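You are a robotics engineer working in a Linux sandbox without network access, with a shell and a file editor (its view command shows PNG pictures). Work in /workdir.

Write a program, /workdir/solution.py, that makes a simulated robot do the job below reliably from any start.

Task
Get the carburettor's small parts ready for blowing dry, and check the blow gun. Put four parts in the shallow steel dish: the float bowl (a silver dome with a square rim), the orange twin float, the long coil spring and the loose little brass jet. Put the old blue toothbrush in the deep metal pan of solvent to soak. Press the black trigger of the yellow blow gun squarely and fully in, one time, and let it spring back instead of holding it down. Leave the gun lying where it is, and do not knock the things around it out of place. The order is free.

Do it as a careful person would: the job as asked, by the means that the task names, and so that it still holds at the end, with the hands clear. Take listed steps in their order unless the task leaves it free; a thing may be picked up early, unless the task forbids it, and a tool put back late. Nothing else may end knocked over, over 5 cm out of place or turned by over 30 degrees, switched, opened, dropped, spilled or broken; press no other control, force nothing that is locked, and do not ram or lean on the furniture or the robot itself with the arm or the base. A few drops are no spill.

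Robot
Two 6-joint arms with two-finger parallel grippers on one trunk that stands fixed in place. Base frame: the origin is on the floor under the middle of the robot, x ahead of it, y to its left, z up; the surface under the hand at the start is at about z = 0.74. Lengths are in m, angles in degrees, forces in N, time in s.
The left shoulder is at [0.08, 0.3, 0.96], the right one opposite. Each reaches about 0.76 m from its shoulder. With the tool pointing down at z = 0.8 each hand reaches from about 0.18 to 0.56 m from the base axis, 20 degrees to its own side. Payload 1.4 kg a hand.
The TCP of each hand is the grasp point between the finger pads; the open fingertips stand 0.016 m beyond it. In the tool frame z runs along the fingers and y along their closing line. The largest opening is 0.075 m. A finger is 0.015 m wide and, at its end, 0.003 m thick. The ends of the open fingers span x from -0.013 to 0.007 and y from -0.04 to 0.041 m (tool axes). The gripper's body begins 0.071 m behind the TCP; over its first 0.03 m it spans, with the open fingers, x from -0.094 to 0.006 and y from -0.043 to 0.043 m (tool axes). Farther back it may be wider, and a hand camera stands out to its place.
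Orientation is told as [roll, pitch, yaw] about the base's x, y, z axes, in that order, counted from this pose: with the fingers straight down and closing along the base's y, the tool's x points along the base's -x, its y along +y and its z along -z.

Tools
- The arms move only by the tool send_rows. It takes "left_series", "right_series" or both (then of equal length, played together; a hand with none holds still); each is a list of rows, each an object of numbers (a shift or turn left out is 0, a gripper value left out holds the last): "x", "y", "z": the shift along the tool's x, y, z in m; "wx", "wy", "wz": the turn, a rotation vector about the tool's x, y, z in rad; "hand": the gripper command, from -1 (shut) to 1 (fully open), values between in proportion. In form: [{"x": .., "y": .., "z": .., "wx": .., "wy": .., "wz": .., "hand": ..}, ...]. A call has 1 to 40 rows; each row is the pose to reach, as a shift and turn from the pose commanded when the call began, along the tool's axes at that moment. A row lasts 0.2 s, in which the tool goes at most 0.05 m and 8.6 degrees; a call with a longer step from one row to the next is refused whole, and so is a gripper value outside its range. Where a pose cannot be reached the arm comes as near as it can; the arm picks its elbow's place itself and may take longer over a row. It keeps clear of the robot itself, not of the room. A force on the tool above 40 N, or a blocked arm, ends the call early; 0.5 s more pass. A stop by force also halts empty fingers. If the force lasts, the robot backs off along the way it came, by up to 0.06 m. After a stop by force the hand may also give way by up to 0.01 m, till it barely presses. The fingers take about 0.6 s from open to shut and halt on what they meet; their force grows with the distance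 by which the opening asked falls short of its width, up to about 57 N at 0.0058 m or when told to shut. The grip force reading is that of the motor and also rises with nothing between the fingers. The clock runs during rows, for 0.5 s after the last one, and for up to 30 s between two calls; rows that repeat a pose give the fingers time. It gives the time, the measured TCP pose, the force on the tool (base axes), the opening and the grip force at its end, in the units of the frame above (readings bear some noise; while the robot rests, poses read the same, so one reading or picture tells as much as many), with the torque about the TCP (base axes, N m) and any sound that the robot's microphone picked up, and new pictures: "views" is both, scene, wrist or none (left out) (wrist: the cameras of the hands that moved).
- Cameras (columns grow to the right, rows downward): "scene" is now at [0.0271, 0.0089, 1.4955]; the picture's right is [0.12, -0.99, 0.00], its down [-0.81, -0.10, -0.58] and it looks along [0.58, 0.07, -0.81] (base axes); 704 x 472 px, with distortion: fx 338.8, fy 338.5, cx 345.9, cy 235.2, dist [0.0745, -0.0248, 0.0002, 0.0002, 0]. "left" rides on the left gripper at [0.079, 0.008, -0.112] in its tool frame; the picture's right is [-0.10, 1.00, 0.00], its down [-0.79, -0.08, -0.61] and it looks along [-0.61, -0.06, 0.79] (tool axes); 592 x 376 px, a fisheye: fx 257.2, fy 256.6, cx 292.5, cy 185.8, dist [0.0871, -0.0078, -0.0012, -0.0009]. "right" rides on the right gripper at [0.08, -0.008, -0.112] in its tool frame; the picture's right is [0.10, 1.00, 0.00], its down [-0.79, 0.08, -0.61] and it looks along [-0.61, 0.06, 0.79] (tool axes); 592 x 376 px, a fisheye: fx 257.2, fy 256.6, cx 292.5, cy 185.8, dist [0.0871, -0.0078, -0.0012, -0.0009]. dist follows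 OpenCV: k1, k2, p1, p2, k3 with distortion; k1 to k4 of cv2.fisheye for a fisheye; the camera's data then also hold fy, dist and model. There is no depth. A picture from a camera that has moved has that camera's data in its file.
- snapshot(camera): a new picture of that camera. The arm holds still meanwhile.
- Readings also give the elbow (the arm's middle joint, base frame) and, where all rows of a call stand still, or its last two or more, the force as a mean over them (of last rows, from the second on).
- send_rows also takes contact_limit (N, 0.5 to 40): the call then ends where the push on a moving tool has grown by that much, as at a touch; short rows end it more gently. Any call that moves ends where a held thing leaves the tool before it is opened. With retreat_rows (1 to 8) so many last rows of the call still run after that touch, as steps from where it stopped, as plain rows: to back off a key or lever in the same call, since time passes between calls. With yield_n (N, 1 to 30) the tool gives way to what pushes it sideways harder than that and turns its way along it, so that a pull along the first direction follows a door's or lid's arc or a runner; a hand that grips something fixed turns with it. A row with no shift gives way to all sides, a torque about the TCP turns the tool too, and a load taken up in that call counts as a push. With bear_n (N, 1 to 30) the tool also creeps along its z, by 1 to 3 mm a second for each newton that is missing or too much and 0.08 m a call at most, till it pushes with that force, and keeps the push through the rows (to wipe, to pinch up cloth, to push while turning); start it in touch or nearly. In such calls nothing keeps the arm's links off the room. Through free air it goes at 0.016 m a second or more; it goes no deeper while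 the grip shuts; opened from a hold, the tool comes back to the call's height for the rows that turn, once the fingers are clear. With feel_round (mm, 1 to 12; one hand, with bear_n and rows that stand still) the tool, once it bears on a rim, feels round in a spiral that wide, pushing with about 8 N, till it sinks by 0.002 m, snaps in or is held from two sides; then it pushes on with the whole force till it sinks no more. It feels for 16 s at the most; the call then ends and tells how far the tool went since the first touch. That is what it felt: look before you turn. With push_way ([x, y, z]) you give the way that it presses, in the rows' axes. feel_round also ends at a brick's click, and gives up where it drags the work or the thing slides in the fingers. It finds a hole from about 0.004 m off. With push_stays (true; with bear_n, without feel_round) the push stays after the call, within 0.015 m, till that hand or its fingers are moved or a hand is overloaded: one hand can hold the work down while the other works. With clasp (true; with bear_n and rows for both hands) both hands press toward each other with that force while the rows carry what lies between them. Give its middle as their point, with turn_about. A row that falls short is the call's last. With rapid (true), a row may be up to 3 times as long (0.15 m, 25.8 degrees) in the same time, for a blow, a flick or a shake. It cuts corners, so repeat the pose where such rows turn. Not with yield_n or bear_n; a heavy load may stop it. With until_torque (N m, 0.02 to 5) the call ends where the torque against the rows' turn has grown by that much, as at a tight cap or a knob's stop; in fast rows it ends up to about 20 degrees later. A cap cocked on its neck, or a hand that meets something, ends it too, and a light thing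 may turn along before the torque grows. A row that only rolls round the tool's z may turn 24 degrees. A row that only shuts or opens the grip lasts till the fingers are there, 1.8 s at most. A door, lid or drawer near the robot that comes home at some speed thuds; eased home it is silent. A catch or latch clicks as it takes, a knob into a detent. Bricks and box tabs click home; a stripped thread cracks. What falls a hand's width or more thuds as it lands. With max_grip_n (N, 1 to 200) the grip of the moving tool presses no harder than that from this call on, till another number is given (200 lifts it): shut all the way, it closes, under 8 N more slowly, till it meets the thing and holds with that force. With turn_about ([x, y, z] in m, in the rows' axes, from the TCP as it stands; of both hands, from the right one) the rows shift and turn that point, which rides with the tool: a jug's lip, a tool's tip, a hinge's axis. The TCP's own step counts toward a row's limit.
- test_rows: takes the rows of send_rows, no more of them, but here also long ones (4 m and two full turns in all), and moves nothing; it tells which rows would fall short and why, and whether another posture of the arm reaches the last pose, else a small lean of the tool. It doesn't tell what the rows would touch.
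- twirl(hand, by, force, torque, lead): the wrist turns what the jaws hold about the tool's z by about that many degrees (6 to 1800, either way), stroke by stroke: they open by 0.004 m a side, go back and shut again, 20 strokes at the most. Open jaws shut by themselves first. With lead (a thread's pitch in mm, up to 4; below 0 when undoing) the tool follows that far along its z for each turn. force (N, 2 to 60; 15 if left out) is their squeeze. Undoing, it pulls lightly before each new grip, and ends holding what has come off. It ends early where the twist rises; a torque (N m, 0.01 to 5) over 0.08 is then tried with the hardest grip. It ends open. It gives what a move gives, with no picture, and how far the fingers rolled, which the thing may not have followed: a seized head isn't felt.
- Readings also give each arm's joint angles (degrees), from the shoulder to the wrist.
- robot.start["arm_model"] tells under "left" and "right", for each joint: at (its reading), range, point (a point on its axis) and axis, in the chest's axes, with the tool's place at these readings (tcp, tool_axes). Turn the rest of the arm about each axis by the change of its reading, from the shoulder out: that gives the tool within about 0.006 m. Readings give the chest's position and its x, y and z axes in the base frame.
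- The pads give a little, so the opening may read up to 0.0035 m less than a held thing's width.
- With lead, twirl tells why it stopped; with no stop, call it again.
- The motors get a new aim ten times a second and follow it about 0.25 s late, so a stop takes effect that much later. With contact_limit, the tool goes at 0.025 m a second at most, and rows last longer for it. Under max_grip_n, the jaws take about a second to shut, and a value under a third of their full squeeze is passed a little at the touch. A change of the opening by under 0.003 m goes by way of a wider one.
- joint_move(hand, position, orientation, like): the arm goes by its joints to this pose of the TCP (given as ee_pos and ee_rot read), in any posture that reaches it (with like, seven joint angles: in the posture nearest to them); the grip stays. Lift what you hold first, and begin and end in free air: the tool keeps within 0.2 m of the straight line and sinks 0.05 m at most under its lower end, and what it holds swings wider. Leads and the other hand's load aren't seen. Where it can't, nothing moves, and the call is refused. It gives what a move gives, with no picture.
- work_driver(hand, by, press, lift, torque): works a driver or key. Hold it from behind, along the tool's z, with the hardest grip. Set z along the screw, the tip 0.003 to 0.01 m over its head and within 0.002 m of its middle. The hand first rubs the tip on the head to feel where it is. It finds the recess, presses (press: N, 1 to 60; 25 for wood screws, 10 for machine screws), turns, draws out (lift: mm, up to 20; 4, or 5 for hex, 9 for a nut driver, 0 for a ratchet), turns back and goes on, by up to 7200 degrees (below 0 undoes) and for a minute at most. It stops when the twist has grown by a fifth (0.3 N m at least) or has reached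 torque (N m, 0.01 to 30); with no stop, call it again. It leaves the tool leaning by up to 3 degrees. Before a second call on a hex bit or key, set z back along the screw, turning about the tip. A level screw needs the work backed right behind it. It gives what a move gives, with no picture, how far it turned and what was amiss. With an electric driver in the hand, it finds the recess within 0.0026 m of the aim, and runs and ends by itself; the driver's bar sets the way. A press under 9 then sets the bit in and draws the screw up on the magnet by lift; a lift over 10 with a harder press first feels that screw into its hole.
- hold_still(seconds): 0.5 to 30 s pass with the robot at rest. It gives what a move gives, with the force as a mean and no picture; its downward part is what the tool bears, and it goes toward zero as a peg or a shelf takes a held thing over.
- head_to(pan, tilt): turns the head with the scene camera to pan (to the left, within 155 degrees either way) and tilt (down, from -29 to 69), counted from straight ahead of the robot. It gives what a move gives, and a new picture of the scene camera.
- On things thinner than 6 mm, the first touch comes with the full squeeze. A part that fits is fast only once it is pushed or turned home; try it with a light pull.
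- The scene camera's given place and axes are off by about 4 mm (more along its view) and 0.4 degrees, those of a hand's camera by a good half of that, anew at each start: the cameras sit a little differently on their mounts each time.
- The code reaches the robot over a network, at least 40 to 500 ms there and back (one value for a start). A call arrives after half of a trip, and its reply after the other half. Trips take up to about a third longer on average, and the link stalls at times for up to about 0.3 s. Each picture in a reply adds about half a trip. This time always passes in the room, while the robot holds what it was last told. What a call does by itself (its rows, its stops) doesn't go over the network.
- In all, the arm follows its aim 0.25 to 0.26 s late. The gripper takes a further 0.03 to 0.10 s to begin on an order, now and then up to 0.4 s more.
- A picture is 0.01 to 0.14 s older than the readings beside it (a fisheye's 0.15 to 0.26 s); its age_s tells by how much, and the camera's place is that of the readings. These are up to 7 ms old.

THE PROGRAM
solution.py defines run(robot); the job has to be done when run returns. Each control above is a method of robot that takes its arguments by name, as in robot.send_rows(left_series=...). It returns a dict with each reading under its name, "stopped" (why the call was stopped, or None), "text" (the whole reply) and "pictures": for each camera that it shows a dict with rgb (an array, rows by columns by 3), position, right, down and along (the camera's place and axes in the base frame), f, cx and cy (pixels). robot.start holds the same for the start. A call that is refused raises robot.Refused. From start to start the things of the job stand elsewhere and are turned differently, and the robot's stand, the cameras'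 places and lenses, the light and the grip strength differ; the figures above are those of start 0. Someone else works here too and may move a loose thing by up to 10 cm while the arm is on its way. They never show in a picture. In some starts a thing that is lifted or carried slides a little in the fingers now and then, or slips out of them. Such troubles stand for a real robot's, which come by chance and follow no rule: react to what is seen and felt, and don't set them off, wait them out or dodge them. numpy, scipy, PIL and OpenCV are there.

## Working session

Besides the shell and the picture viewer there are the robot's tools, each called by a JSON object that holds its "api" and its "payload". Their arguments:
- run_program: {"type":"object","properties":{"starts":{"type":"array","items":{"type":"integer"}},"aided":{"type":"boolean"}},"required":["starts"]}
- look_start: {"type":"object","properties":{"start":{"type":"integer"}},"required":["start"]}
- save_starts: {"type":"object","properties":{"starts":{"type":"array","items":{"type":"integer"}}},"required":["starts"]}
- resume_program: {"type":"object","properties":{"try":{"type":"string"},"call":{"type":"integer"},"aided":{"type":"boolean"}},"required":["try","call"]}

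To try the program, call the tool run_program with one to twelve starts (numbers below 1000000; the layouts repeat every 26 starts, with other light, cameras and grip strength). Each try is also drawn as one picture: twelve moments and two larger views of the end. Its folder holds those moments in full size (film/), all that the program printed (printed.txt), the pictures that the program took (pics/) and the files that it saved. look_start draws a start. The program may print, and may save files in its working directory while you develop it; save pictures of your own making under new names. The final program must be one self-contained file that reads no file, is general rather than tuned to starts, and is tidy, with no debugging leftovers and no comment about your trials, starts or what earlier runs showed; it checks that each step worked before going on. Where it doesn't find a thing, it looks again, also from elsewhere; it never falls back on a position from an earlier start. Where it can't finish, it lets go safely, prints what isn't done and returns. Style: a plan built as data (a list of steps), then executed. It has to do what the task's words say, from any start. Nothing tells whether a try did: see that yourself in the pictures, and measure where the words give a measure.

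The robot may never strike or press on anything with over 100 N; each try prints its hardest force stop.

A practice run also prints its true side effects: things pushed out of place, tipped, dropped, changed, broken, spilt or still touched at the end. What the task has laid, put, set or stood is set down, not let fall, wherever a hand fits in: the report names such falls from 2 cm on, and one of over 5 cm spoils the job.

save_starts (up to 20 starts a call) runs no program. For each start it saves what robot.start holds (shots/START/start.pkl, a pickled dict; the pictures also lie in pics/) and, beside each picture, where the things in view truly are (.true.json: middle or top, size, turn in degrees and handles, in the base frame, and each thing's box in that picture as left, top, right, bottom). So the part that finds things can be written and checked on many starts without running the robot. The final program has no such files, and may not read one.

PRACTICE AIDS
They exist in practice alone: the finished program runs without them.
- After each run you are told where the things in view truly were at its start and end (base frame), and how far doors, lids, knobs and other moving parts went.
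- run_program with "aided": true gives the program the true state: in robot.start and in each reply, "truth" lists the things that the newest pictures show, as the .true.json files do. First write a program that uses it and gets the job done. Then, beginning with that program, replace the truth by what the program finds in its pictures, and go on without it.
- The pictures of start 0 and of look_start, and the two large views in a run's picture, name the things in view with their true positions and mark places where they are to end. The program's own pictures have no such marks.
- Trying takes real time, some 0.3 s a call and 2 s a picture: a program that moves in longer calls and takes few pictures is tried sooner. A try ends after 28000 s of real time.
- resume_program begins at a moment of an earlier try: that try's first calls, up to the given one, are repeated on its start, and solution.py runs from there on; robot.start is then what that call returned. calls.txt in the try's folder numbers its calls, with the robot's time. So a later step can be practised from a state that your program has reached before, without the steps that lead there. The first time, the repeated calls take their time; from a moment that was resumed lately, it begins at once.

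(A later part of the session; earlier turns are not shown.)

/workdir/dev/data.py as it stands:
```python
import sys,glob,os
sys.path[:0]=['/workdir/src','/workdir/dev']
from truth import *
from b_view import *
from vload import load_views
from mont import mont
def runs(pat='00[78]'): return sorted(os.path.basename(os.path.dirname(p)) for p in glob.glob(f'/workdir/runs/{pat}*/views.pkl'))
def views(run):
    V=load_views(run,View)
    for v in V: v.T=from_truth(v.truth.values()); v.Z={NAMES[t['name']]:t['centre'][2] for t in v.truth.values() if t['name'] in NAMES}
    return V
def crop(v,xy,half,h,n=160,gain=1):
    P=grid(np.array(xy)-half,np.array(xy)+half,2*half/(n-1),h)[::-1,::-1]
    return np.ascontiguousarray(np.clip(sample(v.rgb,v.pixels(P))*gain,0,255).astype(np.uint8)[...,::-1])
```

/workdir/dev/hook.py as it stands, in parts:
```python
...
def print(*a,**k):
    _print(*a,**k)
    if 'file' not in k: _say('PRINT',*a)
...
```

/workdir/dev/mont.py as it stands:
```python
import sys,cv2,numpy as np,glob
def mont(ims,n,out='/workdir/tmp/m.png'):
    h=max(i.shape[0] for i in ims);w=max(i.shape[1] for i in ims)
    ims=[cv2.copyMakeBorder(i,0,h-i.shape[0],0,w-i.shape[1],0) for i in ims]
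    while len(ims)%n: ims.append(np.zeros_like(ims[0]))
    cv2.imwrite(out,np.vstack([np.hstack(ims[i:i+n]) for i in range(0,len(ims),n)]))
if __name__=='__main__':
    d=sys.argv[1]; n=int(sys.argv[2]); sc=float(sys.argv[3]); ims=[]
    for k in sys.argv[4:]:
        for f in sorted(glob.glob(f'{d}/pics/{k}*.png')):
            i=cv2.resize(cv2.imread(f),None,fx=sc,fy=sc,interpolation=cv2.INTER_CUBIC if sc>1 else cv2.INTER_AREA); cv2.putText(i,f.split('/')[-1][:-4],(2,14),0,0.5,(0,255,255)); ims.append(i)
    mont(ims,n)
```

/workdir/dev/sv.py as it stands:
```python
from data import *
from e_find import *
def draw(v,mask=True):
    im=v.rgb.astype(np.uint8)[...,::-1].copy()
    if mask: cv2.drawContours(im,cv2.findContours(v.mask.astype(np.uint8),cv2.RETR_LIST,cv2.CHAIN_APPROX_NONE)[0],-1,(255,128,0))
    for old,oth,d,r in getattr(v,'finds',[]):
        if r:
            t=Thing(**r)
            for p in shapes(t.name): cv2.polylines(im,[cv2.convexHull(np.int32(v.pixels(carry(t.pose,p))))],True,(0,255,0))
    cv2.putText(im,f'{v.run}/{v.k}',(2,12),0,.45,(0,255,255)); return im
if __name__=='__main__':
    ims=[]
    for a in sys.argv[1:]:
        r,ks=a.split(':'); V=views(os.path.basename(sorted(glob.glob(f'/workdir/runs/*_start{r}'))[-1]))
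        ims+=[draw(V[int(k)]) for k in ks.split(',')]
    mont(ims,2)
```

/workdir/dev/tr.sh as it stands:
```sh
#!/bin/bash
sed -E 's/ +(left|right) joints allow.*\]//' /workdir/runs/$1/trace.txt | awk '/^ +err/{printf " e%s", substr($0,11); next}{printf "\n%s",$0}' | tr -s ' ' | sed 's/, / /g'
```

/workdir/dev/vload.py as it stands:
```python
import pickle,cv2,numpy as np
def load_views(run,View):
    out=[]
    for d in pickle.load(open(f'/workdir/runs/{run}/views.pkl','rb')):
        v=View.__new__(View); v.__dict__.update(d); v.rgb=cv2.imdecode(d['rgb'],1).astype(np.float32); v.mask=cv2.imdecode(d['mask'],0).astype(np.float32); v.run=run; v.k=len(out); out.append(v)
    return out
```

{"api": "run_program", "payload": {"starts": [107,108,109,110,111,112,113,114,115,116,117,118]}}

```text
start 107: the program ran to its end; ended at 355 s after 131 calls; force stops 0; side effects: none; picture: runs/010_start107/film.png
truly, at the start (base frame, m): float bowl middle [0.259, -0.178, 0.76], turned -65.0 degrees; steel parts dish middle [0.4, -0.03, 0.761], turned -90.0 degrees; twin float middle [0.613, -0.243, 0.749], turned 49.0 degrees; slide spring middle [0.357, -0.176, 0.748], turned -21.0 degrees; main jet middle [0.296, 0.08, 0.743], turned -90.0 degrees; old toothbrush middle [0.534, 0.256, 0.748], turned 9.0 degrees; wash pan middle [0.69, -0.009, 0.791], turned 79.0 degrees; blow gun trigger middle [0.364, 0.188, 0.75], turned to -0.0 degrees (shut 0.0, open 18.0); pebble middle [0.462, -0.203, 0.742], turned -40.0 degrees; sweet wrapper middle [0.483, -0.191, 0.74], its own corners [[0.461, -0.194, 0.74], [0.499, -0.205, 0.74], [0.505, -0.188, 0.74], [0.466, -0.176, 0.74]], 100% lying open; fallen leaf middle [0.205, -0.108, 0.742], turned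 -125.0 degrees; blow gun middle [0.35, 0.169, 0.75], turned -91.0 degrees; fallen leaf middle [0.27, -0.02, 0.742], turned 153.0 degrees
truly, at the end (base frame, m): float bowl middle [0.421, -0.039, 0.774], turned -31.0 degrees; steel parts dish middle [0.401, -0.029, 0.761], turned -91.0 degrees; twin float middle [0.385, 0.001, 0.763], turned 120.0 degrees; slide spring middle [0.368, -0.04, 0.762], turned 120.0 degrees; main jet middle [0.425, 0.009, 0.757], turned 149.0 degrees; old toothbrush middle [0.684, -0.006, 0.79], turned -81.0 degrees; wash pan middle [0.69, -0.009, 0.791], turned 79.0 degrees; blow gun trigger middle [0.365, 0.192, 0.75], turned to -0.0 degrees (shut 0.0, open 18.0); vice jaw middle [0.16, 0.58, 0.81], slid to 0.0 (shut 0.0, open 0.08); blow gun middle [0.35, 0.173, 0.75], turned -93.0 degrees; fallen leaf middle [0.205, -0.108, 0.742], turned -125.0 degrees; pebble middle [0.462, -0.203, 0.742], turned -40.0 degrees; sweet wrapper middle [0.483, -0.191, 0.74], its own corners [[0.461, -0.194, 0.74], [0.499, -0.205, 0.74], [0.505, -0.188, 0.74], [0.466, -0.176, 0.74]], 100% lying open
truly, parts that move: blow gun trigger turns from 0 (shut) to 18 (open) degrees: -0 at the start, -0 to -0 on the way, -0 at the end; vice jaw slides from 0 (shut) to 80 (open) mm: 0 at the start, 0 to 0 on the way, 0 at the end; vice screw bar turns from 0 (shut) to 200 (open) degrees: 0 at the start, 0 to 0 on the way, 0 at the end
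All done.

start 108: the program ran to its end; ended at 490 s after 159 calls; force stops 0; side effects: old toothbrush was let fall 3 cm into its place; picture: runs/010_start108/film.png
truly, at the start (base frame, m): float bowl middle [0.415, -0.177, 0.76], turned 144.0 degrees; steel parts dish middle [0.5, -0.03, 0.761], turned -90.0 degrees; twin float middle [0.695, -0.243, 0.749], turned 151.0 degrees; slide spring middle [0.332, -0.229, 0.748], turned 100.0 degrees; main jet middle [0.396, 0.08, 0.743], turned -90.0 degrees; old toothbrush middle [0.743, 0.231, 0.748], turned 169.0 degrees; wash pan middle [0.776, -0.02, 0.791], turned 122.0 degrees; blow gun trigger middle [0.464, 0.188, 0.75], turned to -0.0 degrees (shut 0.0, open 18.0); blow gun middle [0.45, 0.169, 0.75], turned -91.0 degrees; vice jaw middle [0.26, 0.58, 0.81], slid to 0.0 (shut 0.0, open 0.08); vice screw bar middle [0.185, 0.58, 0.786], turned to 0.0 degrees (shut 0.0, open 200.0); fallen leaf middle [0.37, -0.02, 0.742], turned 153.0 degrees
truly, at the end (base frame, m): float bowl middle [0.48, -0.017, 0.774], turned 61.0 degrees; steel parts dish middle [0.5, -0.03, 0.761], turned -90.0 degrees; twin float middle [0.515, -0.058, 0.763], turned 134.0 degrees; slide spring middle [0.54, -0.032, 0.762], turned 97.0 degrees; old toothbrush middle [0.776, -0.026, 0.787], turned 39.0 degrees; wash pan middle [0.776, -0.02, 0.791], turned 122.0 degrees; blow gun trigger middle [0.464, 0.19, 0.75], turned to -0.0 degrees (shut 0.0, open 18.0); vice jaw middle [0.26, 0.58, 0.81], slid to 0.0 (shut 0.0, open 0.08); vice screw bar middle [0.185, 0.58, 0.786], turned to 0.0 degrees (shut 0.0, open 200.0); blow gun middle [0.449, 0.171, 0.75], turned -92.0 degrees; fallen leaf middle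 [0.305, -0.108, 0.742], turned -125.0 degrees
truly, parts that move: blow gun trigger turns from 0 (shut) to 18 (open) degrees: -0 at the start, -0 to -0 on the way, -0 at the end; vice jaw slides from 0 (shut) to 80 (open) mm: 0 at the start, 0 to 0 on the way, 0 at the end; vice screw bar turns from 0 (shut) to 200 (open) degrees: 0 at the start, 0 to 0 on the way, 0 at the end
All done.

start 109: the program ran to its end; ended at 414 s after 151 calls; force stops 0; side effects: none; picture: runs/010_start109/film.png
truly, at the start (base frame, m): float bowl middle [0.34, -0.18, 0.76], turned -88.0 degrees; steel parts dish middle [0.4, -0.03, 0.761], turned -90.0 degrees; twin float middle [0.561, -0.176, 0.749], turned 9.0 degrees; slide spring middle [0.273, -0.168, 0.748], turned -117.0 degrees; main jet middle [0.296, 0.08, 0.743], turned -90.0 degrees; old toothbrush middle [0.647, 0.204, 0.748], turned -147.0 degrees; wash pan middle [0.679, -0.025, 0.791], turned -173.0 degrees; blow gun trigger middle [0.364, 0.188, 0.75], turned to -0.0 degrees (shut 0.0, open 18.0); blow gun middle [0.35, 0.169, 0.75], turned -91.0 degrees; pebble middle [0.462, -0.203, 0.742], turned -40.0 degrees; sweet wrapper middle [0.483, -0.191, 0.74], its own corners [[0.461, -0.194, 0.74], [0.499, -0.205, 0.74], [0.505, -0.188, 0.74], [0.466, -0.176, 0.74]], 100% lying open; fallen leaf middle [0.205, -0.108, 0.742], turned -125.0 degrees; fallen leaf middle [0.27, -0.02, 0.742], turned 153.0 degrees; vice jaw middle [0.16, 0.58, 0.81], slid to 0.0 (shut 0.0, open 0.08); bottle cap middle [0.82, 0.25, 0.933], turned -90.0 degrees; solvent bottle middle [0.82, 0.25, 0.839], turned -90.0 degrees
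truly, at the end (base frame, m): float bowl middle [0.422, -0.038, 0.774], turned -120.0 degrees; steel parts dish middle [0.399, -0.03, 0.761], turned -90.0 degrees; twin float middle [0.392, 0.007, 0.763], turned 104.0 degrees; slide spring middle [0.374, -0.034, 0.762], turned -75.0 degrees; main jet middle [0.354, -0.047, 0.757], turned 24.0 degrees; old toothbrush middle [0.681, -0.022, 0.791], turned -86.0 degrees; wash pan middle [0.679, -0.025, 0.791], turned -173.0 degrees; blow gun trigger middle [0.365, 0.192, 0.75], turned to -0.0 degrees (shut 0.0, open 18.0); vice jaw middle [0.16, 0.58, 0.81], slid to 0.0 (shut 0.0, open 0.08); blow gun middle [0.35, 0.173, 0.75], turned -92.0 degrees; fallen leaf middle [0.205, -0.108, 0.742], turned -125.0 degrees; pebble middle [0.462, -0.203, 0.742], turned -40.0 degrees; sweet wrapper middle [0.483, -0.191, 0.74], its own corners [[0.461, -0.194, 0.74], [0.499, -0.205, 0.74], [0.505, -0.188, 0.74], [0.466, -0.176, 0.74]], 100% lying open
truly, parts that move: blow gun trigger turns from 0 (shut) to 18 (open) degrees: -0 at the start, -0 to -0 on the way, -0 at the end; vice jaw slides from 0 (shut) to 80 (open) mm: 0 at the start, 0 to 0 on the way, 0 at the end; vice screw bar turns from 0 (shut) to 200 (open) degrees: 0 at the start, 0 to 0 on the way, 0 at the end
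All done.

start 110: the program ran to its end; ended at 340 s after 127 calls; force stops 0; side effects: none; picture: runs/010_start110/film.png
truly, at the start (base frame, m): float bowl middle [0.42, -0.23, 0.76], turned -90.0 degrees; steel parts dish middle [0.45, -0.08, 0.761], turned -90.0 degrees; twin float middle [0.58, -0.197, 0.749], turned -90.0 degrees; slide spring middle [0.34, -0.16, 0.748], turned 0.0 degrees; main jet middle [0.346, 0.03, 0.743], turned -90.0 degrees; old toothbrush middle [0.6, 0.2, 0.748], turned 0.0 degrees; wash pan middle [0.65, -0.02, 0.791], turned -90.0 degrees; blow gun trigger middle [0.414, 0.138, 0.75], turned to -0.0 degrees (shut 0.0, open 18.0); fallen leaf middle [0.255, -0.158, 0.742], turned -125.0 degrees; fallen leaf middle [0.32, -0.07, 0.742], turned 153.0 degrees; blow gun middle [0.4, 0.119, 0.75], turned -91.0 degrees; vice jaw middle [0.21, 0.53, 0.81], slid to 0.0 (shut 0.0, open 0.08); vice screw bar middle [0.135, 0.53, 0.786], turned to 0.0 degrees (shut 0.0, open 200.0); sweet wrapper middle [0.533, -0.241, 0.74], its own corners [[0.511, -0.244, 0.74], [0.549, -0.255, 0.74], [0.554, -0.238, 0.74], [0.516, -0.226, 0.74]], 100% lying open
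truly, at the end (base frame, m): float bowl middle [0.441, -0.065, 0.774], turned 31.0 degrees; steel parts dish middle [0.45, -0.08, 0.761], turned -90.0 degrees; twin float middle [0.478, -0.1, 0.765], turned 145.0 degrees; slide spring middle [0.426, -0.111, 0.762], turned -43.0 degrees; main jet middle [0.485, -0.056, 0.757], turned 30.0 degrees; old toothbrush middle [0.645, -0.021, 0.788], turned 42.0 degrees; wash pan middle [0.65, -0.02, 0.791], turned -90.0 degrees; blow gun trigger middle [0.415, 0.141, 0.75], turned to -0.0 degrees (shut 0.0, open 18.0); vice jaw middle [0.21, 0.53, 0.81], slid to 0.0 (shut 0.0, open 0.08); fallen leaf middle [0.255, -0.158, 0.742], turned -125.0 degrees; blow gun middle [0.401, 0.122, 0.75], turned -92.0 degrees; sweet wrapper middle [0.533, -0.241, 0.74], its own corners [[0.511, -0.244, 0.74], [0.549, -0.255, 0.74], [0.554, -0.238, 0.74], [0.516, -0.226, 0.74]], 100% lying open; fallen leaf middle [0.32, -0.07, 0.742], turned 153.0 degrees
truly, parts that move: blow gun trigger turns from 0 (shut) to 18 (open) degrees: -0 at the start, -0 to -0 on the way, -0 at the end; vice jaw slides from 0 (shut) to 80 (open) mm: 0 at the start, 0 to 0 on the way, 0 at the end; vice screw bar turns from 0 (shut) to 200 (open) degrees: 0 at the start, 0 to 0 on the way, 0 at the end
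All done.

start 111: the program ran to its end; ended at 346 s after 135 calls; force stops 0; side effects: none; picture: runs/010_start111/film.png
truly, at the start (base frame, m): float bowl middle [0.274, -0.193, 0.76], turned -177.0 degrees; steel parts dish middle [0.4, -0.03, 0.761], turned -90.0 degrees; twin float middle [0.587, -0.265, 0.749], turned 172.0 degrees; slide spring middle [0.393, -0.21, 0.748], turned -13.0 degrees; main jet middle [0.296, 0.08, 0.743], turned -90.0 degrees; old toothbrush middle [0.51, 0.192, 0.748], turned -50.0 degrees; wash pan middle [0.682, -0.054, 0.791], turned -110.0 degrees; blow gun trigger middle [0.364, 0.188, 0.75], turned to -0.0 degrees (shut 0.0, open 18.0); blow gun middle [0.35, 0.169, 0.75], turned -91.0 degrees; fallen leaf middle [0.205, -0.108, 0.742], turned -125.0 degrees; fallen leaf middle [0.27, -0.02, 0.742], turned 153.0 degrees; sweet wrapper middle [0.483, -0.191, 0.74], its own corners [[0.461, -0.194, 0.74], [0.499, -0.205, 0.74], [0.504, -0.188, 0.74], [0.466, -0.176, 0.74]], 100% lying open; vice jaw middle [0.16, 0.58, 0.81], slid to 0.0 (shut 0.0, open 0.08); vice screw bar middle [0.085, 0.58, 0.786], turned to 0.0 degrees (shut 0.0, open 200.0)
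truly, at the end (base frame, m): float bowl middle [0.39, -0.005, 0.774], turned 28.0 degrees; steel parts dish middle [0.402, -0.027, 0.761], turned -92.0 degrees; twin float middle [0.436, -0.043, 0.763], turned 134.0 degrees; slide spring middle [0.392, -0.063, 0.762], turned -29.0 degrees; main jet middle [0.437, 0.002, 0.757], turned -144.0 degrees; old toothbrush middle [0.69, -0.048, 0.791], turned -72.0 degrees; wash pan middle [0.682, -0.054, 0.791], turned -110.0 degrees; blow gun trigger middle [0.364, 0.191, 0.75], turned to -0.0 degrees (shut 0.0, open 18.0); vice jaw middle [0.16, 0.58, 0.81], slid to 0.0 (shut 0.0, open 0.08); blow gun middle [0.349, 0.173, 0.75], turned -94.0 degrees; fallen leaf middle [0.205, -0.108, 0.742], turned -125.0 degrees; pebble middle [0.462, -0.203, 0.742], turned -40.0 degrees; sweet wrapper middle [0.483, -0.191, 0.74], its own corners [[0.461, -0.194, 0.74], [0.499, -0.205, 0.74], [0.504, -0.188, 0.74], [0.466, -0.176, 0.74]], 100% lying open
truly, parts that move: blow gun trigger turns from 0 (shut) to 18 (open) degrees: -0 at the start, -0 to -0 on the way, -0 at the end; vice jaw slides from 0 (shut) to 80 (open) mm: 0 at the start, 0 to 0 on the way, 0 at the end; vice screw bar turns from 0 (shut) to 200 (open) degrees: 0 at the start, 0 to 0 on the way, 0 at the end
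All done.

start 112: the program ran to its end; ended at 385 s after 135 calls; force stops 0; side effects: none; picture: runs/010_start112/film.png
truly, at the start (base frame, m): float bowl middle [0.352, -0.139, 0.76], turned 60.0 degrees; steel parts dish middle [0.4, 0.02, 0.761], turned -90.0 degrees; twin float middle [0.55, -0.16, 0.749], turned -34.0 degrees; slide spring middle [0.232, -0.116, 0.748], turned -122.0 degrees; main jet middle [0.296, 0.13, 0.743], turned -90.0 degrees; old toothbrush middle [0.518, 0.27, 0.748], turned -171.0 degrees; wash pan middle [0.669, 0.048, 0.791], turned -80.0 degrees; blow gun trigger middle [0.364, 0.238, 0.75], turned to -0.0 degrees (shut 0.0, open 18.0); pebble middle [0.462, -0.153, 0.742], turned -40.0 degrees; sweet wrapper middle [0.483, -0.141, 0.74], its own corners [[0.461, -0.144, 0.74], [0.499, -0.155, 0.74], [0.505, -0.138, 0.74], [0.466, -0.126, 0.74]], 100% lying open; fallen leaf middle [0.27, 0.03, 0.742], turned 153.0 degrees; blow gun middle [0.35, 0.219, 0.75], turned -91.0 degrees; fallen leaf middle [0.205, -0.058, 0.742], turned -125.0 degrees
truly, at the end (base frame, m): float bowl middle [0.421, 0.015, 0.774], turned 59.0 degrees; steel parts dish middle [0.4, 0.02, 0.761], turned -90.0 degrees; twin float middle [0.387, 0.05, 0.763], turned 120.0 degrees; slide spring middle [0.37, 0.002, 0.762], turned 119.0 degrees; main jet middle [0.431, 0.058, 0.757], turned 56.0 degrees; old toothbrush middle [0.671, 0.054, 0.793], turned -160.0 degrees; wash pan middle [0.669, 0.048, 0.791], turned -80.0 degrees; blow gun trigger middle [0.365, 0.241, 0.75], turned to -0.0 degrees (shut 0.0, open 18.0); blow gun middle [0.35, 0.222, 0.75], turned -92.0 degrees; pebble middle [0.462, -0.153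, 0.742], turned -40.0 degrees
truly, parts that move: blow gun trigger turns from 0 (shut) to 18 (open) degrees: -0 at the start, -0 to -0 on the way, -0 at the end; vice jaw slides from 0 (shut) to 80 (open) mm: 0 at the start, 0 to 0 on the way, 0 at the end; vice screw bar turns from 0 (shut) to 200 (open) degrees: 0 at the start, 0 to 0 on the way, 0 at the end
All done.

start 113: the program ran to its end; ended at 505 s after 183 calls; force stops 0; side effects: none; picture: runs/010_start113/film.png
truly, at the start (base frame, m): float bowl middle [0.384, -0.113, 0.76], turned 89.0 degrees; steel parts dish middle [0.5, -0.03, 0.761], turned -90.0 degrees; twin float middle [0.708, -0.252, 0.749], turned 140.0 degrees; slide spring middle [0.403, -0.229, 0.748], turned -76.0 degrees; main jet middle [0.396, 0.08, 0.743], turned -90.0 degrees; old toothbrush middle [0.715, 0.207, 0.748], turned -175.0 degrees; wash pan middle [0.761, 0.033, 0.791], turned 78.0 degrees; blow gun trigger middle [0.464, 0.188, 0.75], turned to -0.0 degrees (shut 0.0, open 18.0); fallen leaf middle [0.37, -0.02, 0.742], turned 153.0 degrees; fallen leaf middle [0.305, -0.108, 0.742], turned -125.0 degrees; blow gun middle [0.45, 0.169, 0.75], turned -91.0 degrees
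truly, at the end (base frame, m): float bowl middle [0.479, -0.021, 0.774], turned 64.0 degrees; steel parts dish middle [0.502, -0.031, 0.761], turned -86.0 degrees; twin float middle [0.52, -0.069, 0.763], turned 125.0 degrees; slide spring middle [0.526, -0.008, 0.762], turned 109.0 degrees; old toothbrush middle [0.761, 0.028, 0.787], turned 45.0 degrees; wash pan middle [0.761, 0.033, 0.791], turned 78.0 degrees; blow gun trigger middle [0.464, 0.19, 0.75], turned to -0.0 degrees (shut 0.0, open 18.0); vice jaw middle [0.26, 0.58, 0.81], slid to 0.0 (shut 0.0, open 0.08); vice screw bar middle [0.185, 0.58, 0.786], turned to 0.0 degrees (shut 0.0, open 200.0); blow gun middle [0.449, 0.171, 0.75], turned -93.0 degrees; fallen leaf middle [0.305, -0.108, 0.742], turned -125.0 degrees
truly, parts that move: blow gun trigger turns from 0 (shut) to 18 (open) degrees: -0 at the start, -0 to -0 on the way, -0 at the end; vice jaw slides from 0 (shut) to 80 (open) mm: 0 at the start, 0 to 0 on the way, 0 at the end; vice screw bar turns from 0 (shut) to 200 (open) degrees: 0 at the start, 0 to 0 on the way, 0 at the end
While trying to put the toothbrush in the solvent: the pan is not where it was.
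All done.

start 114: the program ran to its end; ended at 356 s after 134 calls; force stops 0; side effects: none; picture: runs/010_start114/film.png
truly, at the start (base frame, m): float bowl middle [0.345, -0.235, 0.76], turned -102.0 degrees; steel parts dish middle [0.4, -0.08, 0.761], turned -90.0 degrees; twin float middle [0.589, -0.327, 0.749], turned 104.0 degrees; slide spring middle [0.252, -0.147, 0.748], turned 118.0 degrees; main jet middle [0.296, 0.03, 0.743], turned -90.0 degrees; old toothbrush middle [0.596, 0.158, 0.748], turned -31.0 degrees; wash pan middle [0.687, -0.075, 0.791], turned 169.0 degrees; blow gun trigger middle [0.364, 0.138, 0.75], turned to -0.0 degrees (shut 0.0, open 18.0); fallen leaf middle [0.205, -0.158, 0.742], turned -125.0 degrees; fallen leaf middle [0.27, -0.07, 0.742], turned 153.0 degrees; blow gun middle [0.35, 0.119, 0.75], turned -91.0 degrees; vice jaw middle [0.16, 0.53, 0.81], slid to 0.0 (shut 0.0, open 0.08); sweet wrapper middle [0.483, -0.241, 0.74], its own corners [[0.461, -0.244, 0.74], [0.499, -0.255, 0.74], [0.505, -0.238, 0.74], [0.466, -0.226, 0.74]], 100% lying open; vice screw bar middle [0.085, 0.53, 0.786], turned to 0.0 degrees (shut 0.0, open 200.0)
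truly, at the end (base frame, m): float bowl middle [0.422, -0.085, 0.774], turned 151.0 degrees; steel parts dish middle [0.4, -0.08, 0.761], turned -90.0 degrees; twin float middle [0.366, -0.1, 0.763], turned 16.0 degrees; slide spring middle [0.378, -0.044, 0.762], turned -148.0 degrees; main jet middle [0.402, -0.121, 0.757], turned 16.0 degrees; old toothbrush middle [0.683, -0.074, 0.788], turned 16.0 degrees; wash pan middle [0.687, -0.075, 0.791], turned 170.0 degrees; blow gun trigger middle [0.364, 0.14, 0.75], turned to -0.0 degrees (shut 0.0, open 18.0); vice jaw middle [0.16, 0.53, 0.81], slid to 0.0 (shut 0.0, open 0.08); fallen leaf middle [0.205, -0.158, 0.742], turned -125.0 degrees; blow gun middle [0.349, 0.121, 0.75], turned -93.0 degrees; pebble middle [0.462, -0.253, 0.742], turned -40.0 degrees; sweet wrapper middle [0.483, -0.241, 0.74], its own corners [[0.461, -0.244, 0.74], [0.499, -0.255, 0.74], [0.505, -0.238, 0.74], [0.466, -0.226, 0.74]], 100% lying open; fallen leaf middle [0.27, -0.07, 0.742], turned 153.0 degrees
truly, parts that move: blow gun trigger turns from 0 (shut) to 18 (open) degrees: -0 at the start, -0 to -0 on the way, -0 at the end; vice jaw slides from 0 (shut) to 80 (open) mm: 0 at the start, 0 to 0 on the way, 0 at the end; vice screw bar turns from 0 (shut) to 200 (open) degrees: 0 at the start, 0 to 0 on the way, 0 at the end
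While trying to put the spring in the dish: the spring is not where it was.
All done.

start 115: the program ran to its end; ended at 283 s after 119 calls; force stops 0; side effects: none; picture: runs/010_start115/film.png
truly, at the start (base frame, m): float bowl middle [0.32, -0.23, 0.76], turned -90.0 degrees; steel parts dish middle [0.35, -0.08, 0.761], turned -90.0 degrees; twin float middle [0.48, -0.196, 0.749], turned -90.0 degrees; slide spring middle [0.24, -0.16, 0.748], turned 0.0 degrees; main jet middle [0.246, 0.03, 0.743], turned -90.0 degrees; old toothbrush middle [0.5, 0.2, 0.748], turned 0.0 degrees; wash pan middle [0.55, -0.02, 0.791], turned -90.0 degrees; blow gun trigger middle [0.314, 0.138, 0.75], turned to -0.0 degrees (shut 0.0, open 18.0); fallen leaf middle [0.22, -0.07, 0.742], turned 153.0 degrees; fallen leaf middle [0.155, -0.158, 0.742], turned -125.0 degrees; blow gun middle [0.3, 0.119, 0.75], turned -91.0 degrees; sweet wrapper middle [0.433, -0.241, 0.74], its own corners [[0.411, -0.244, 0.74], [0.449, -0.255, 0.74], [0.455, -0.238, 0.74], [0.416, -0.226, 0.74]], 100% lying open; vice jaw middle [0.11, 0.53, 0.81], slid to 0.0 (shut 0.0, open 0.08); vice screw bar middle [0.035, 0.53, 0.786], turned to 0.0 degrees (shut 0.0, open 200.0)
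truly, at the end (base frame, m): float bowl middle [0.341, -0.057, 0.774], turned -149.0 degrees; steel parts dish middle [0.35, -0.08, 0.761], turned -90.0 degrees; twin float middle [0.384, -0.095, 0.763], turned 136.0 degrees; slide spring middle [0.351, -0.117, 0.762], turned -10.0 degrees; main jet middle [0.31, -0.084, 0.757], turned -64.0 degrees; old toothbrush middle [0.547, -0.022, 0.788], turned 38.0 degrees; wash pan middle [0.55, -0.02, 0.791], turned -90.0 degrees; blow gun trigger middle [0.314, 0.141, 0.75], turned to -0.0 degrees (shut 0.0, open 18.0); vice jaw middle [0.11, 0.53, 0.81], slid to 0.0 (shut 0.0, open 0.08); vice screw bar middle [0.035, 0.53, 0.786], turned to 0.0 degrees (shut 0.0, open 200.0); pebble middle [0.412, -0.253, 0.742], turned -40.0 degrees; blow gun middle [0.299, 0.122, 0.75], turned -94.0 degrees; sweet wrapper middle [0.433, -0.241, 0.74], its own corners [[0.411, -0.244, 0.74], [0.449, -0.255, 0.74], [0.455, -0.238, 0.74], [0.416, -0.226, 0.74]], 100% lying open; fallen leaf middle [0.22, -0.07, 0.742], turned 153.0 degrees
truly, parts that move: blow gun trigger turns from 0 (shut) to 18 (open) degrees: -0 at the start, -0 to -0 on the way, -0 at the end; vice jaw slides from 0 (shut) to 80 (open) mm: 0 at the start, 0 to 0 on the way, 0 at the end; vice screw bar turns from 0 (shut) to 200 (open) degrees: 0 at the start, 0 to 0 on the way, 0 at the end
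All done.

start 116: the program ran to its end; ended at 370 s after 137 calls; force stops 0; side effects: none; picture: runs/010_start116/film.png
truly, at the start (base frame, m): float bowl middle [0.32, -0.18, 0.76], turned -90.0 degrees; steel parts dish middle [0.35, -0.03, 0.761], turned -90.0 degrees; twin float middle [0.48, -0.146, 0.749], turned -90.0 degrees; slide spring middle [0.24, -0.11, 0.748], turned 0.0 degrees; main jet middle [0.246, 0.08, 0.743], turned -90.0 degrees; old toothbrush middle [0.5, 0.25, 0.748], turned 0.0 degrees; wash pan middle [0.55, 0.03, 0.791], turned -90.0 degrees; blow gun trigger middle [0.314, 0.188, 0.75], turned to -0.0 degrees (shut 0.0, open 18.0); blow gun middle [0.3, 0.169, 0.75], turned -91.0 degrees; fallen leaf middle [0.155, -0.108, 0.742], turned -125.0 degrees; fallen leaf middle [0.22, -0.02, 0.742], turned 153.0 degrees; sweet wrapper middle [0.433, -0.191, 0.74], its own corners [[0.411, -0.194, 0.74], [0.449, -0.205, 0.74], [0.455, -0.188, 0.74], [0.416, -0.176, 0.74]], 100% lying open; vice jaw middle [0.11, 0.58, 0.81], slid to 0.0 (shut 0.0, open 0.08)
truly, at the end (base frame, m): float bowl middle [0.343, -0.012, 0.774], turned -59.0 degrees; steel parts dish middle [0.35, -0.03, 0.761], turned -89.0 degrees; twin float middle [0.388, -0.048, 0.763], turned 135.0 degrees; slide spring middle [0.343, -0.073, 0.762], turned 169.0 degrees; main jet middle [0.385, 0.001, 0.757], turned 115.0 degrees; old toothbrush middle [0.551, 0.033, 0.789], turned -119.0 degrees; wash pan middle [0.55, 0.03, 0.791], turned -90.0 degrees; blow gun trigger middle [0.314, 0.193, 0.75], turned to -0.0 degrees (shut 0.0, open 18.0); vice jaw middle [0.11, 0.58, 0.81], slid to 0.0 (shut 0.0, open 0.08); vice screw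 bar middle [0.035, 0.58, 0.786], turned to 0.0 degrees (shut 0.0, open 200.0); blow gun middle [0.298, 0.174, 0.75], turned -94.0 degrees; pebble middle [0.412, -0.203, 0.742], turned -40.0 degrees; sweet wrapper middle [0.433, -0.191, 0.74], its own corners [[0.411, -0.194, 0.74], [0.449, -0.205, 0.74], [0.455, -0.188, 0.74], [0.416, -0.176, 0.74]], 100% lying open; fallen leaf middle [0.155, -0.108, 0.742], turned -125.0 degrees
truly, parts that move: blow gun trigger turns from 0 (shut) to 18 (open) degrees: -0 at the start, -0 to -0 on the way, -0 at the end; vice jaw slides from 0 (shut) to 80 (open) mm: 0 at the start, 0 to 0 on the way, 0 at the end; vice screw bar turns from 0 (shut) to 200 (open) degrees: 0 at the start, 0 to 0 on the way, 0 at the end
All done.

start 117: the program ran to its end; ended at 375 s after 127 calls; force stops 0; side effects: none; picture: runs/010_start117/film.png
truly, at the start (base frame, m): float bowl middle [0.274, -0.136, 0.76], turned 142.0 degrees; steel parts dish middle [0.4, 0.02, 0.761], turned -90.0 degrees; twin float middle [0.509, -0.18, 0.749], turned -175.0 degrees; slide spring middle [0.38, -0.112, 0.748], turned -19.0 degrees; main jet middle [0.296, 0.13, 0.743], turned -90.0 degrees; old toothbrush middle [0.501, 0.203, 0.748], turned -78.0 degrees; wash pan middle [0.704, 0.073, 0.791], turned 17.0 degrees; blow gun trigger middle [0.364, 0.238, 0.75], turned to -0.0 degrees (shut 0.0, open 18.0); blow gun middle [0.35, 0.219, 0.75], turned -91.0 degrees; pebble middle [0.462, -0.153, 0.742], turned -40.0 degrees; sweet wrapper middle [0.483, -0.141, 0.74], its own corners [[0.461, -0.144, 0.74], [0.499, -0.155, 0.74], [0.505, -0.138, 0.74], [0.466, -0.126, 0.74]], 100% lying open; fallen leaf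 middle [0.27, 0.03, 0.742], turned 153.0 degrees; fallen leaf middle [0.205, -0.058, 0.742], turned -125.0 degrees; vice jaw middle [0.16, 0.63, 0.81], slid to 0.0 (shut 0.0, open 0.08); bottle cap middle [0.82, 0.3, 0.933], turned -90.0 degrees; solvent bottle middle [0.82, 0.3, 0.839], turned -90.0 degrees
truly, at the end (base frame, m): float bowl middle [0.42, 0.012, 0.774], turned 61.0 degrees; steel parts dish middle [0.4, 0.02, 0.761], turned -90.0 degrees; twin float middle [0.392, 0.061, 0.763], turned -46.0 degrees; slide spring middle [0.363, 0.028, 0.762], turned 90.0 degrees; main jet middle [0.389, -0.026, 0.757], turned -133.0 degrees; old toothbrush middle [0.705, 0.068, 0.791], turned 56.0 degrees; wash pan middle [0.704, 0.073, 0.791], turned 17.0 degrees; blow gun trigger middle [0.364, 0.241, 0.75], turned to -0.0 degrees (shut 0.0, open 18.0); vice jaw middle [0.16, 0.63, 0.81], slid to 0.0 (shut 0.0, open 0.08); blow gun middle [0.349, 0.222, 0.75], turned -94.0 degrees; pebble middle [0.462, -0.153, 0.742], turned -40.0 degrees; fallen leaf middle [0.205, -0.058, 0.742], turned -125.0 degrees
truly, parts that move: blow gun trigger turns from 0 (shut) to 18 (open) degrees: -0 at the start, -0 to -0 on the way, -0 at the end; vice jaw slides from 0 (shut) to 80 (open) mm: 0 at the start, 0 to 0 on the way, 0 at the end; vice screw bar turns from 0 (shut) to 200 (open) degrees: 0 at the start, 0 to 0 on the way, 0 at the end
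All done.

start 118: the program ran to its end; ended at 384 s after 130 calls; force stops 0; side effects: none; picture: runs/010_start118/film.png
truly, at the start (base frame, m): float bowl middle [0.344, -0.188, 0.76], turned -149.0 degrees; steel parts dish middle [0.4, -0.03, 0.761], turned -90.0 degrees; twin float middle [0.574, -0.253, 0.749], turned -3.0 degrees; slide spring middle [0.247, -0.072, 0.748], turned 163.0 degrees; main jet middle [0.296, 0.08, 0.743], turned -90.0 degrees; old toothbrush middle [0.652, 0.205, 0.748], turned 158.0 degrees; wash pan middle [0.619, 0.035, 0.791], turned 85.0 degrees; blow gun trigger middle [0.364, 0.188, 0.75], turned to -0.0 degrees (shut 0.0, open 18.0); fallen leaf middle [0.205, -0.108, 0.742], turned -125.0 degrees; fallen leaf middle [0.27, -0.02, 0.742], turned 153.0 degrees; blow gun middle [0.35, 0.169, 0.75], turned -91.0 degrees; sweet wrapper middle [0.483, -0.191, 0.74], its own corners [[0.461, -0.194, 0.74], [0.499, -0.205, 0.74], [0.504, -0.188, 0.74], [0.466, -0.176, 0.74]], 100% lying open
truly, at the end (base frame, m): float bowl middle [0.422, -0.043, 0.774], turned -120.0 degrees; steel parts dish middle [0.4, -0.03, 0.761], turned -90.0 degrees; twin float middle [0.384, -0.001, 0.763], turned 119.0 degrees; slide spring middle [0.369, -0.051, 0.762], turned -60.0 degrees; main jet middle [0.431, 0.003, 0.757], turned 57.0 degrees; old toothbrush middle [0.622, 0.034, 0.788], turned 161.0 degrees; wash pan middle [0.619, 0.035, 0.791], turned 85.0 degrees; blow gun trigger middle [0.365, 0.192, 0.75], turned to -0.0 degrees (shut 0.0, open 18.0); vice jaw middle [0.16, 0.58, 0.81], slid to 0.0 (shut 0.0, open 0.08); blow gun middle [0.35, 0.173, 0.75], turned -92.0 degrees; fallen leaf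 middle [0.205, -0.108, 0.742], turned -125.0 degrees; pebble middle [0.462, -0.203, 0.742], turned -40.0 degrees; sweet wrapper middle [0.483, -0.191, 0.74], its own corners [[0.461, -0.194, 0.74], [0.499, -0.205, 0.74], [0.504, -0.188, 0.74], [0.466, -0.176, 0.74]], 100% lying open
truly, parts that move: blow gun trigger turns from 0 (shut) to 18 (open) degrees: -0 at the start, -0 to -0 on the way, -0 at the end; vice jaw slides from 0 (shut) to 80 (open) mm: 0 at the start, 0 to 0 on the way, 0 at the end; vice screw bar turns from 0 (shut) to 200 (open) degrees: 0 at the start, 0 to 0 on the way, 0 at the end
All done.
```

```bash
cd /workdir && python3 dev/sm.py 010 && cat > dev/ends.py <<'E'
from data import *
ims=[];pans=[]
for run in runs(sys.argv[1]):
    V=views(run); v=[v for v in V if getattr(v,'finds',[])][-1]; O={o['name']:o['xy'] for o in v.finds[-1][1]}
    a=crop(v,O['dish'],.08,.02,140); b=crop(V[-1],O['pan'],.11,.1,70); cv2.putText(a,run[9:],(2,12),0,.45,(0,255,255))
    ims.append(np.hstack([a,np.vstack([b,crop(V[-1],O['gun']+[.02,-.05],.1,.01,70)])]))
mont(ims,6)
E
cd dev && python3 ends.py 010
```

```text
107 #sur L4:NO-jet L5:jet(s1.83,78mm) L6:spring(s1.91,120mm) #tri g0l click@24 #too g3l #bow g0r L15:bowl(s1.03,0mm) #twi g1r #spr g2r #jet g4l #cle <All done.>
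108 #sur L6:NO-spring L7:NO-spring L8:spring(s1.69,114mm) #tri g0l click@30 #too ginfN g8l g4l L17:unmatched L17:pan(s0.67,8mm) #bow g0r #twi g2r L26:dish(s0.79,1mm) #spr g4l L29:spring(s0.88,9mm) L31:spring(s1.57,15mm) #jet g3r #cle <All done.>
109 #sur #tri g0l click@20 #too g7l g5l g5l L13:brush(s1.08,0mm) #bow g0r L17:bowl(s1.64,61mm) #twi g1r #spr g1l L29:spring(s0.94,10mm) #jet g4r #cle <All done.>
110 #sur #tri g0l click@21 #too g2l #bow g0r #twi g2r #spr g4l L24:spring(s0.84,7mm) #jet g4r #cle <All done.>
111 #sur L5:NO-spring L6:NO-spring L7:spring(s1.16,91mm) #tri g0l click@26 #too g4l #bow g0r L16:bowl(s1.11,1mm) #twi g1r #spr g2r #jet g4r #cle <All done.>
112 #sur #tri g0l click@21 #too g2l #bow g0r L13:bowl(s1.65,73mm) g0l #twi g1r #spr g4r #jet g4r #cle <All done.>
113 #sur L4:NO-jet L5:jet(s1.21,153mm) L6:NO-spring L7:NO-spring L8:spring(s1.85,99mm) #tri g0l click@29 #too ginfN g7l L14:brush(s1.45,15mm) g4l L17:NO-pan <the pan is not where it was.> L23:pan(s0.59,9mm) #bow g0r #twi g3r #spr g5r L37:spring(s1.33,21mm) #jet g4r g4r #cle <All done.>
114 #sur #tri g0l click@18 #too g3l L8:brush(s1.03,0mm) #bow g0r L12:bowl(s1.65,70mm) g0r #twi g2r #spr g2r L21:NO-spring <the spring is not where it was.> L22:spring(s1.3,36mm) g2l #jet g5r #cle <All done.>
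115 #sur #tri g0l click@15 #too g0l #bow g0r #twi g1r #spr g7r #jet g5r #cle <All done.>
116 #sur #tri g0l click@24 #too g0l #bow g0r #twi g1r #spr g8l L24:dish(s0.96,2mm) F15@109 L25:spring(s2.0,18mm) #jet g4r L28:dish(s1.09,0mm) #cle <All done.>
117 #sur #tri g0l click@15 #too g2l L6:brush(s0.82,3mm) L7:brush(s0.64,3mm) F14@28 #bow g0r #twi g1r #spr g1r #jet g3r #cle <All done.>
118 #sur #tri g0l click@21 #too g5l L9:brush(s0.82,3mm) L10:unmatched #bow g0r #twi g1r #spr g6r #jet g4r #cle <All done.>
```

View /workdir/tmp/m.png

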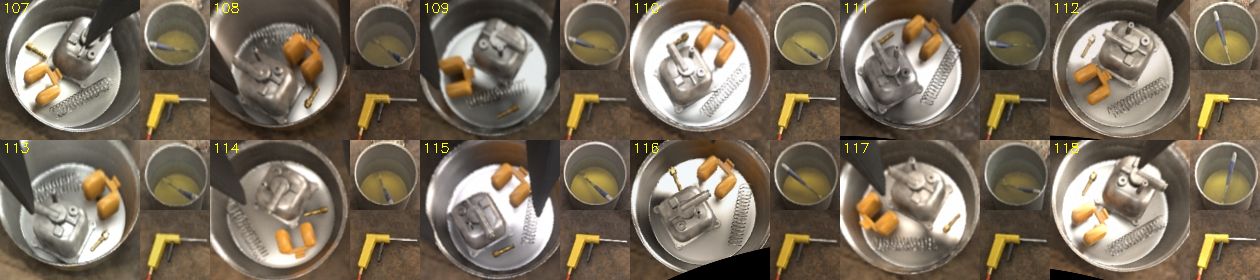

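```bash
cd /workdir/dev && python3 sv.py 113:17,18 114:20,21 117:6,7
```

```text
(no output)
```

View /workdir/tmp/m.png

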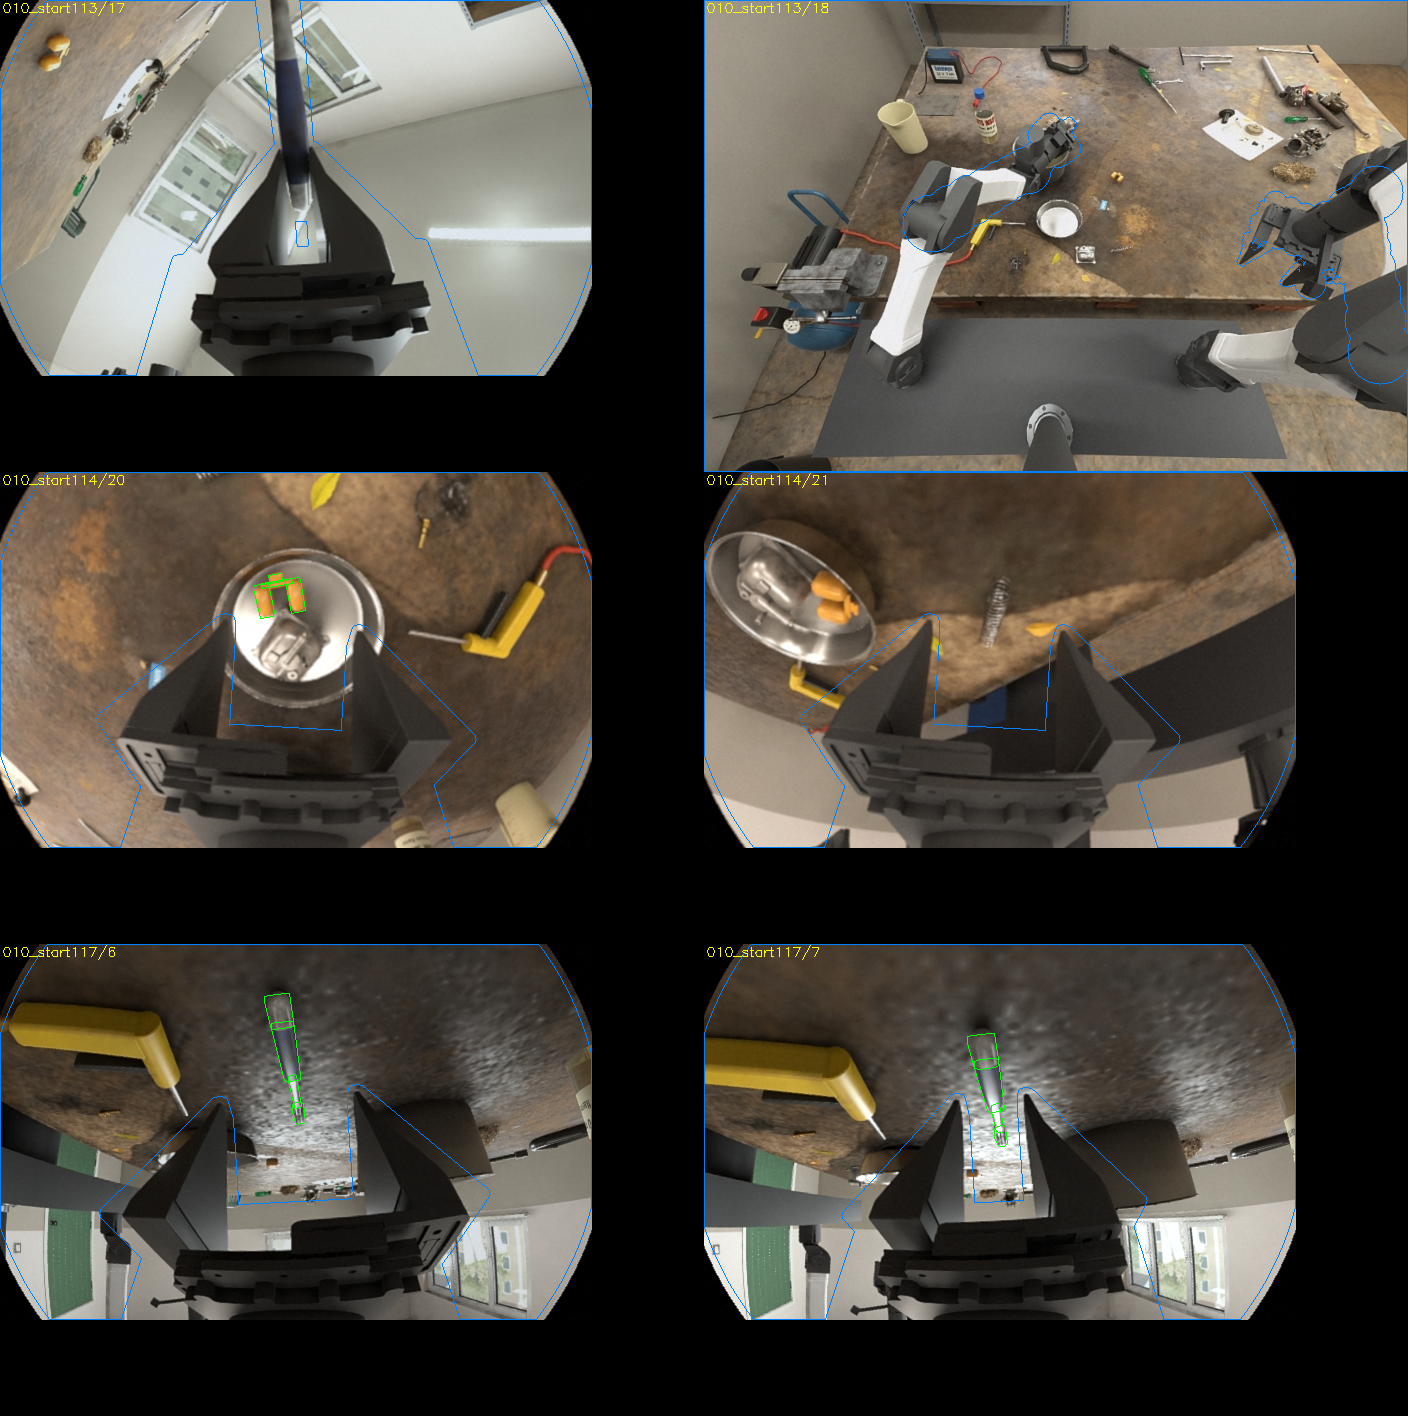

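```bash
cd /workdir && dev/tr.sh 010_start108 | cut -c1-150 | sed -n '/GRIP brush 4/,/STEP/p' | tail -18; cp solution.py tmp/sol_010.py; cat > solution.py <<'E'
def run(robot):
    def show(r):
        print(r['clock'],r.get('left_ee_pos'),r.get('left_gripper_width'),[{k:v for k,v in t.items() if k in('centre','yaw','tilt','size')} for t in r.get('truth',[]) if 'brush' in t['name']])
    show(robot.snapshot(camera='scene'))
    for w in (0.022,0.022):
        show(robot.send_rows(left_series=[{'hand':2*w/.075-1}],max_grip_n=200))
E
```

```text
 look 16 True [-0.2 -2.1 0.4] [ 0.1 0. -0.2]
FIND brush [0.499 0.351] 123 f0.0 s1.42 [-0. -0.]
 58 t217.7 l n3 [0.5381 0.3069 0.7746] F[-6.9 -0.3 0.4] w0.0361 0.0 e[ 1.7 0.1 -0.3]
 59 t219.3 l n3 [0.5357 0.3053 0.7643] F[-0.1 0.7 1.0] w0.0361 0.0 e[-0.8 -1.4 1.5]
 60 t220.9 l n3 [0.5362 0.3068 0.7561] F[-1.0 -0.1 2.1] w0.0361 0.0 e[-0.3 0. -0.6]
 61 t223.9 l n3 [0.5375 0.3073 0.756] F[0.5 -0.5 2.3] w0.014 16.3
 62 t226.0 l n6 [0.5374 0.3091 0.7947] F[-1.1 -0.4 -2.8] w0.014 16.5 e[ 0.2 1.7 -1.4]
 63 t234.5 l n37 [0.6767 -0.0817 0.9974] F[-0.7 0.5 1.4] w0.014 16.1 e[-5.1 -4.5 0.7]
 look 17 False [0. 0. 0.] [0. 0. 0.]
FIND pan [ 0.775 -0.016] -0 f0.0 s0.67 [ 8. -0.]
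 66 t240.7 l n13 [0.7076 -0.0794 0.9118] F[-6.5 3.8 1.7] w0.014 16.3 e[4.5 4.4 0.2]
 67 t242.5 l n4 [0.7026 -0.0856 0.8947] F[-6.4 3.6 2.2] w0.014 16.2 e[-0.5 -1.8 2.2]
 68 t244.2 l n4 [0.7034 -0.0836 0.8832] F[-3.5 2.8 2.4] w0.014 16.3 e[0.3 0.2 1.7]
 69 t245.6 l n2 [0.7036 -0.0832 0.8832] F[-2.9 1.0 0.8] w0.0221 0.0
 70 t250.0 l n17 [0.6879 -0.0775 0.9928] F[6.7 -4.2 -1.5] w0.0221 0.0 e[-1.3 0.1 -4. ]
 71 t257.2 l n31 [0.2309 0.4268 1.0046] F[2.6 1.6 1.4] w0.0221 0.1 e[-0.9 2. 3.3]
END True cpu 36
STEP put the float bowl in the dish
```

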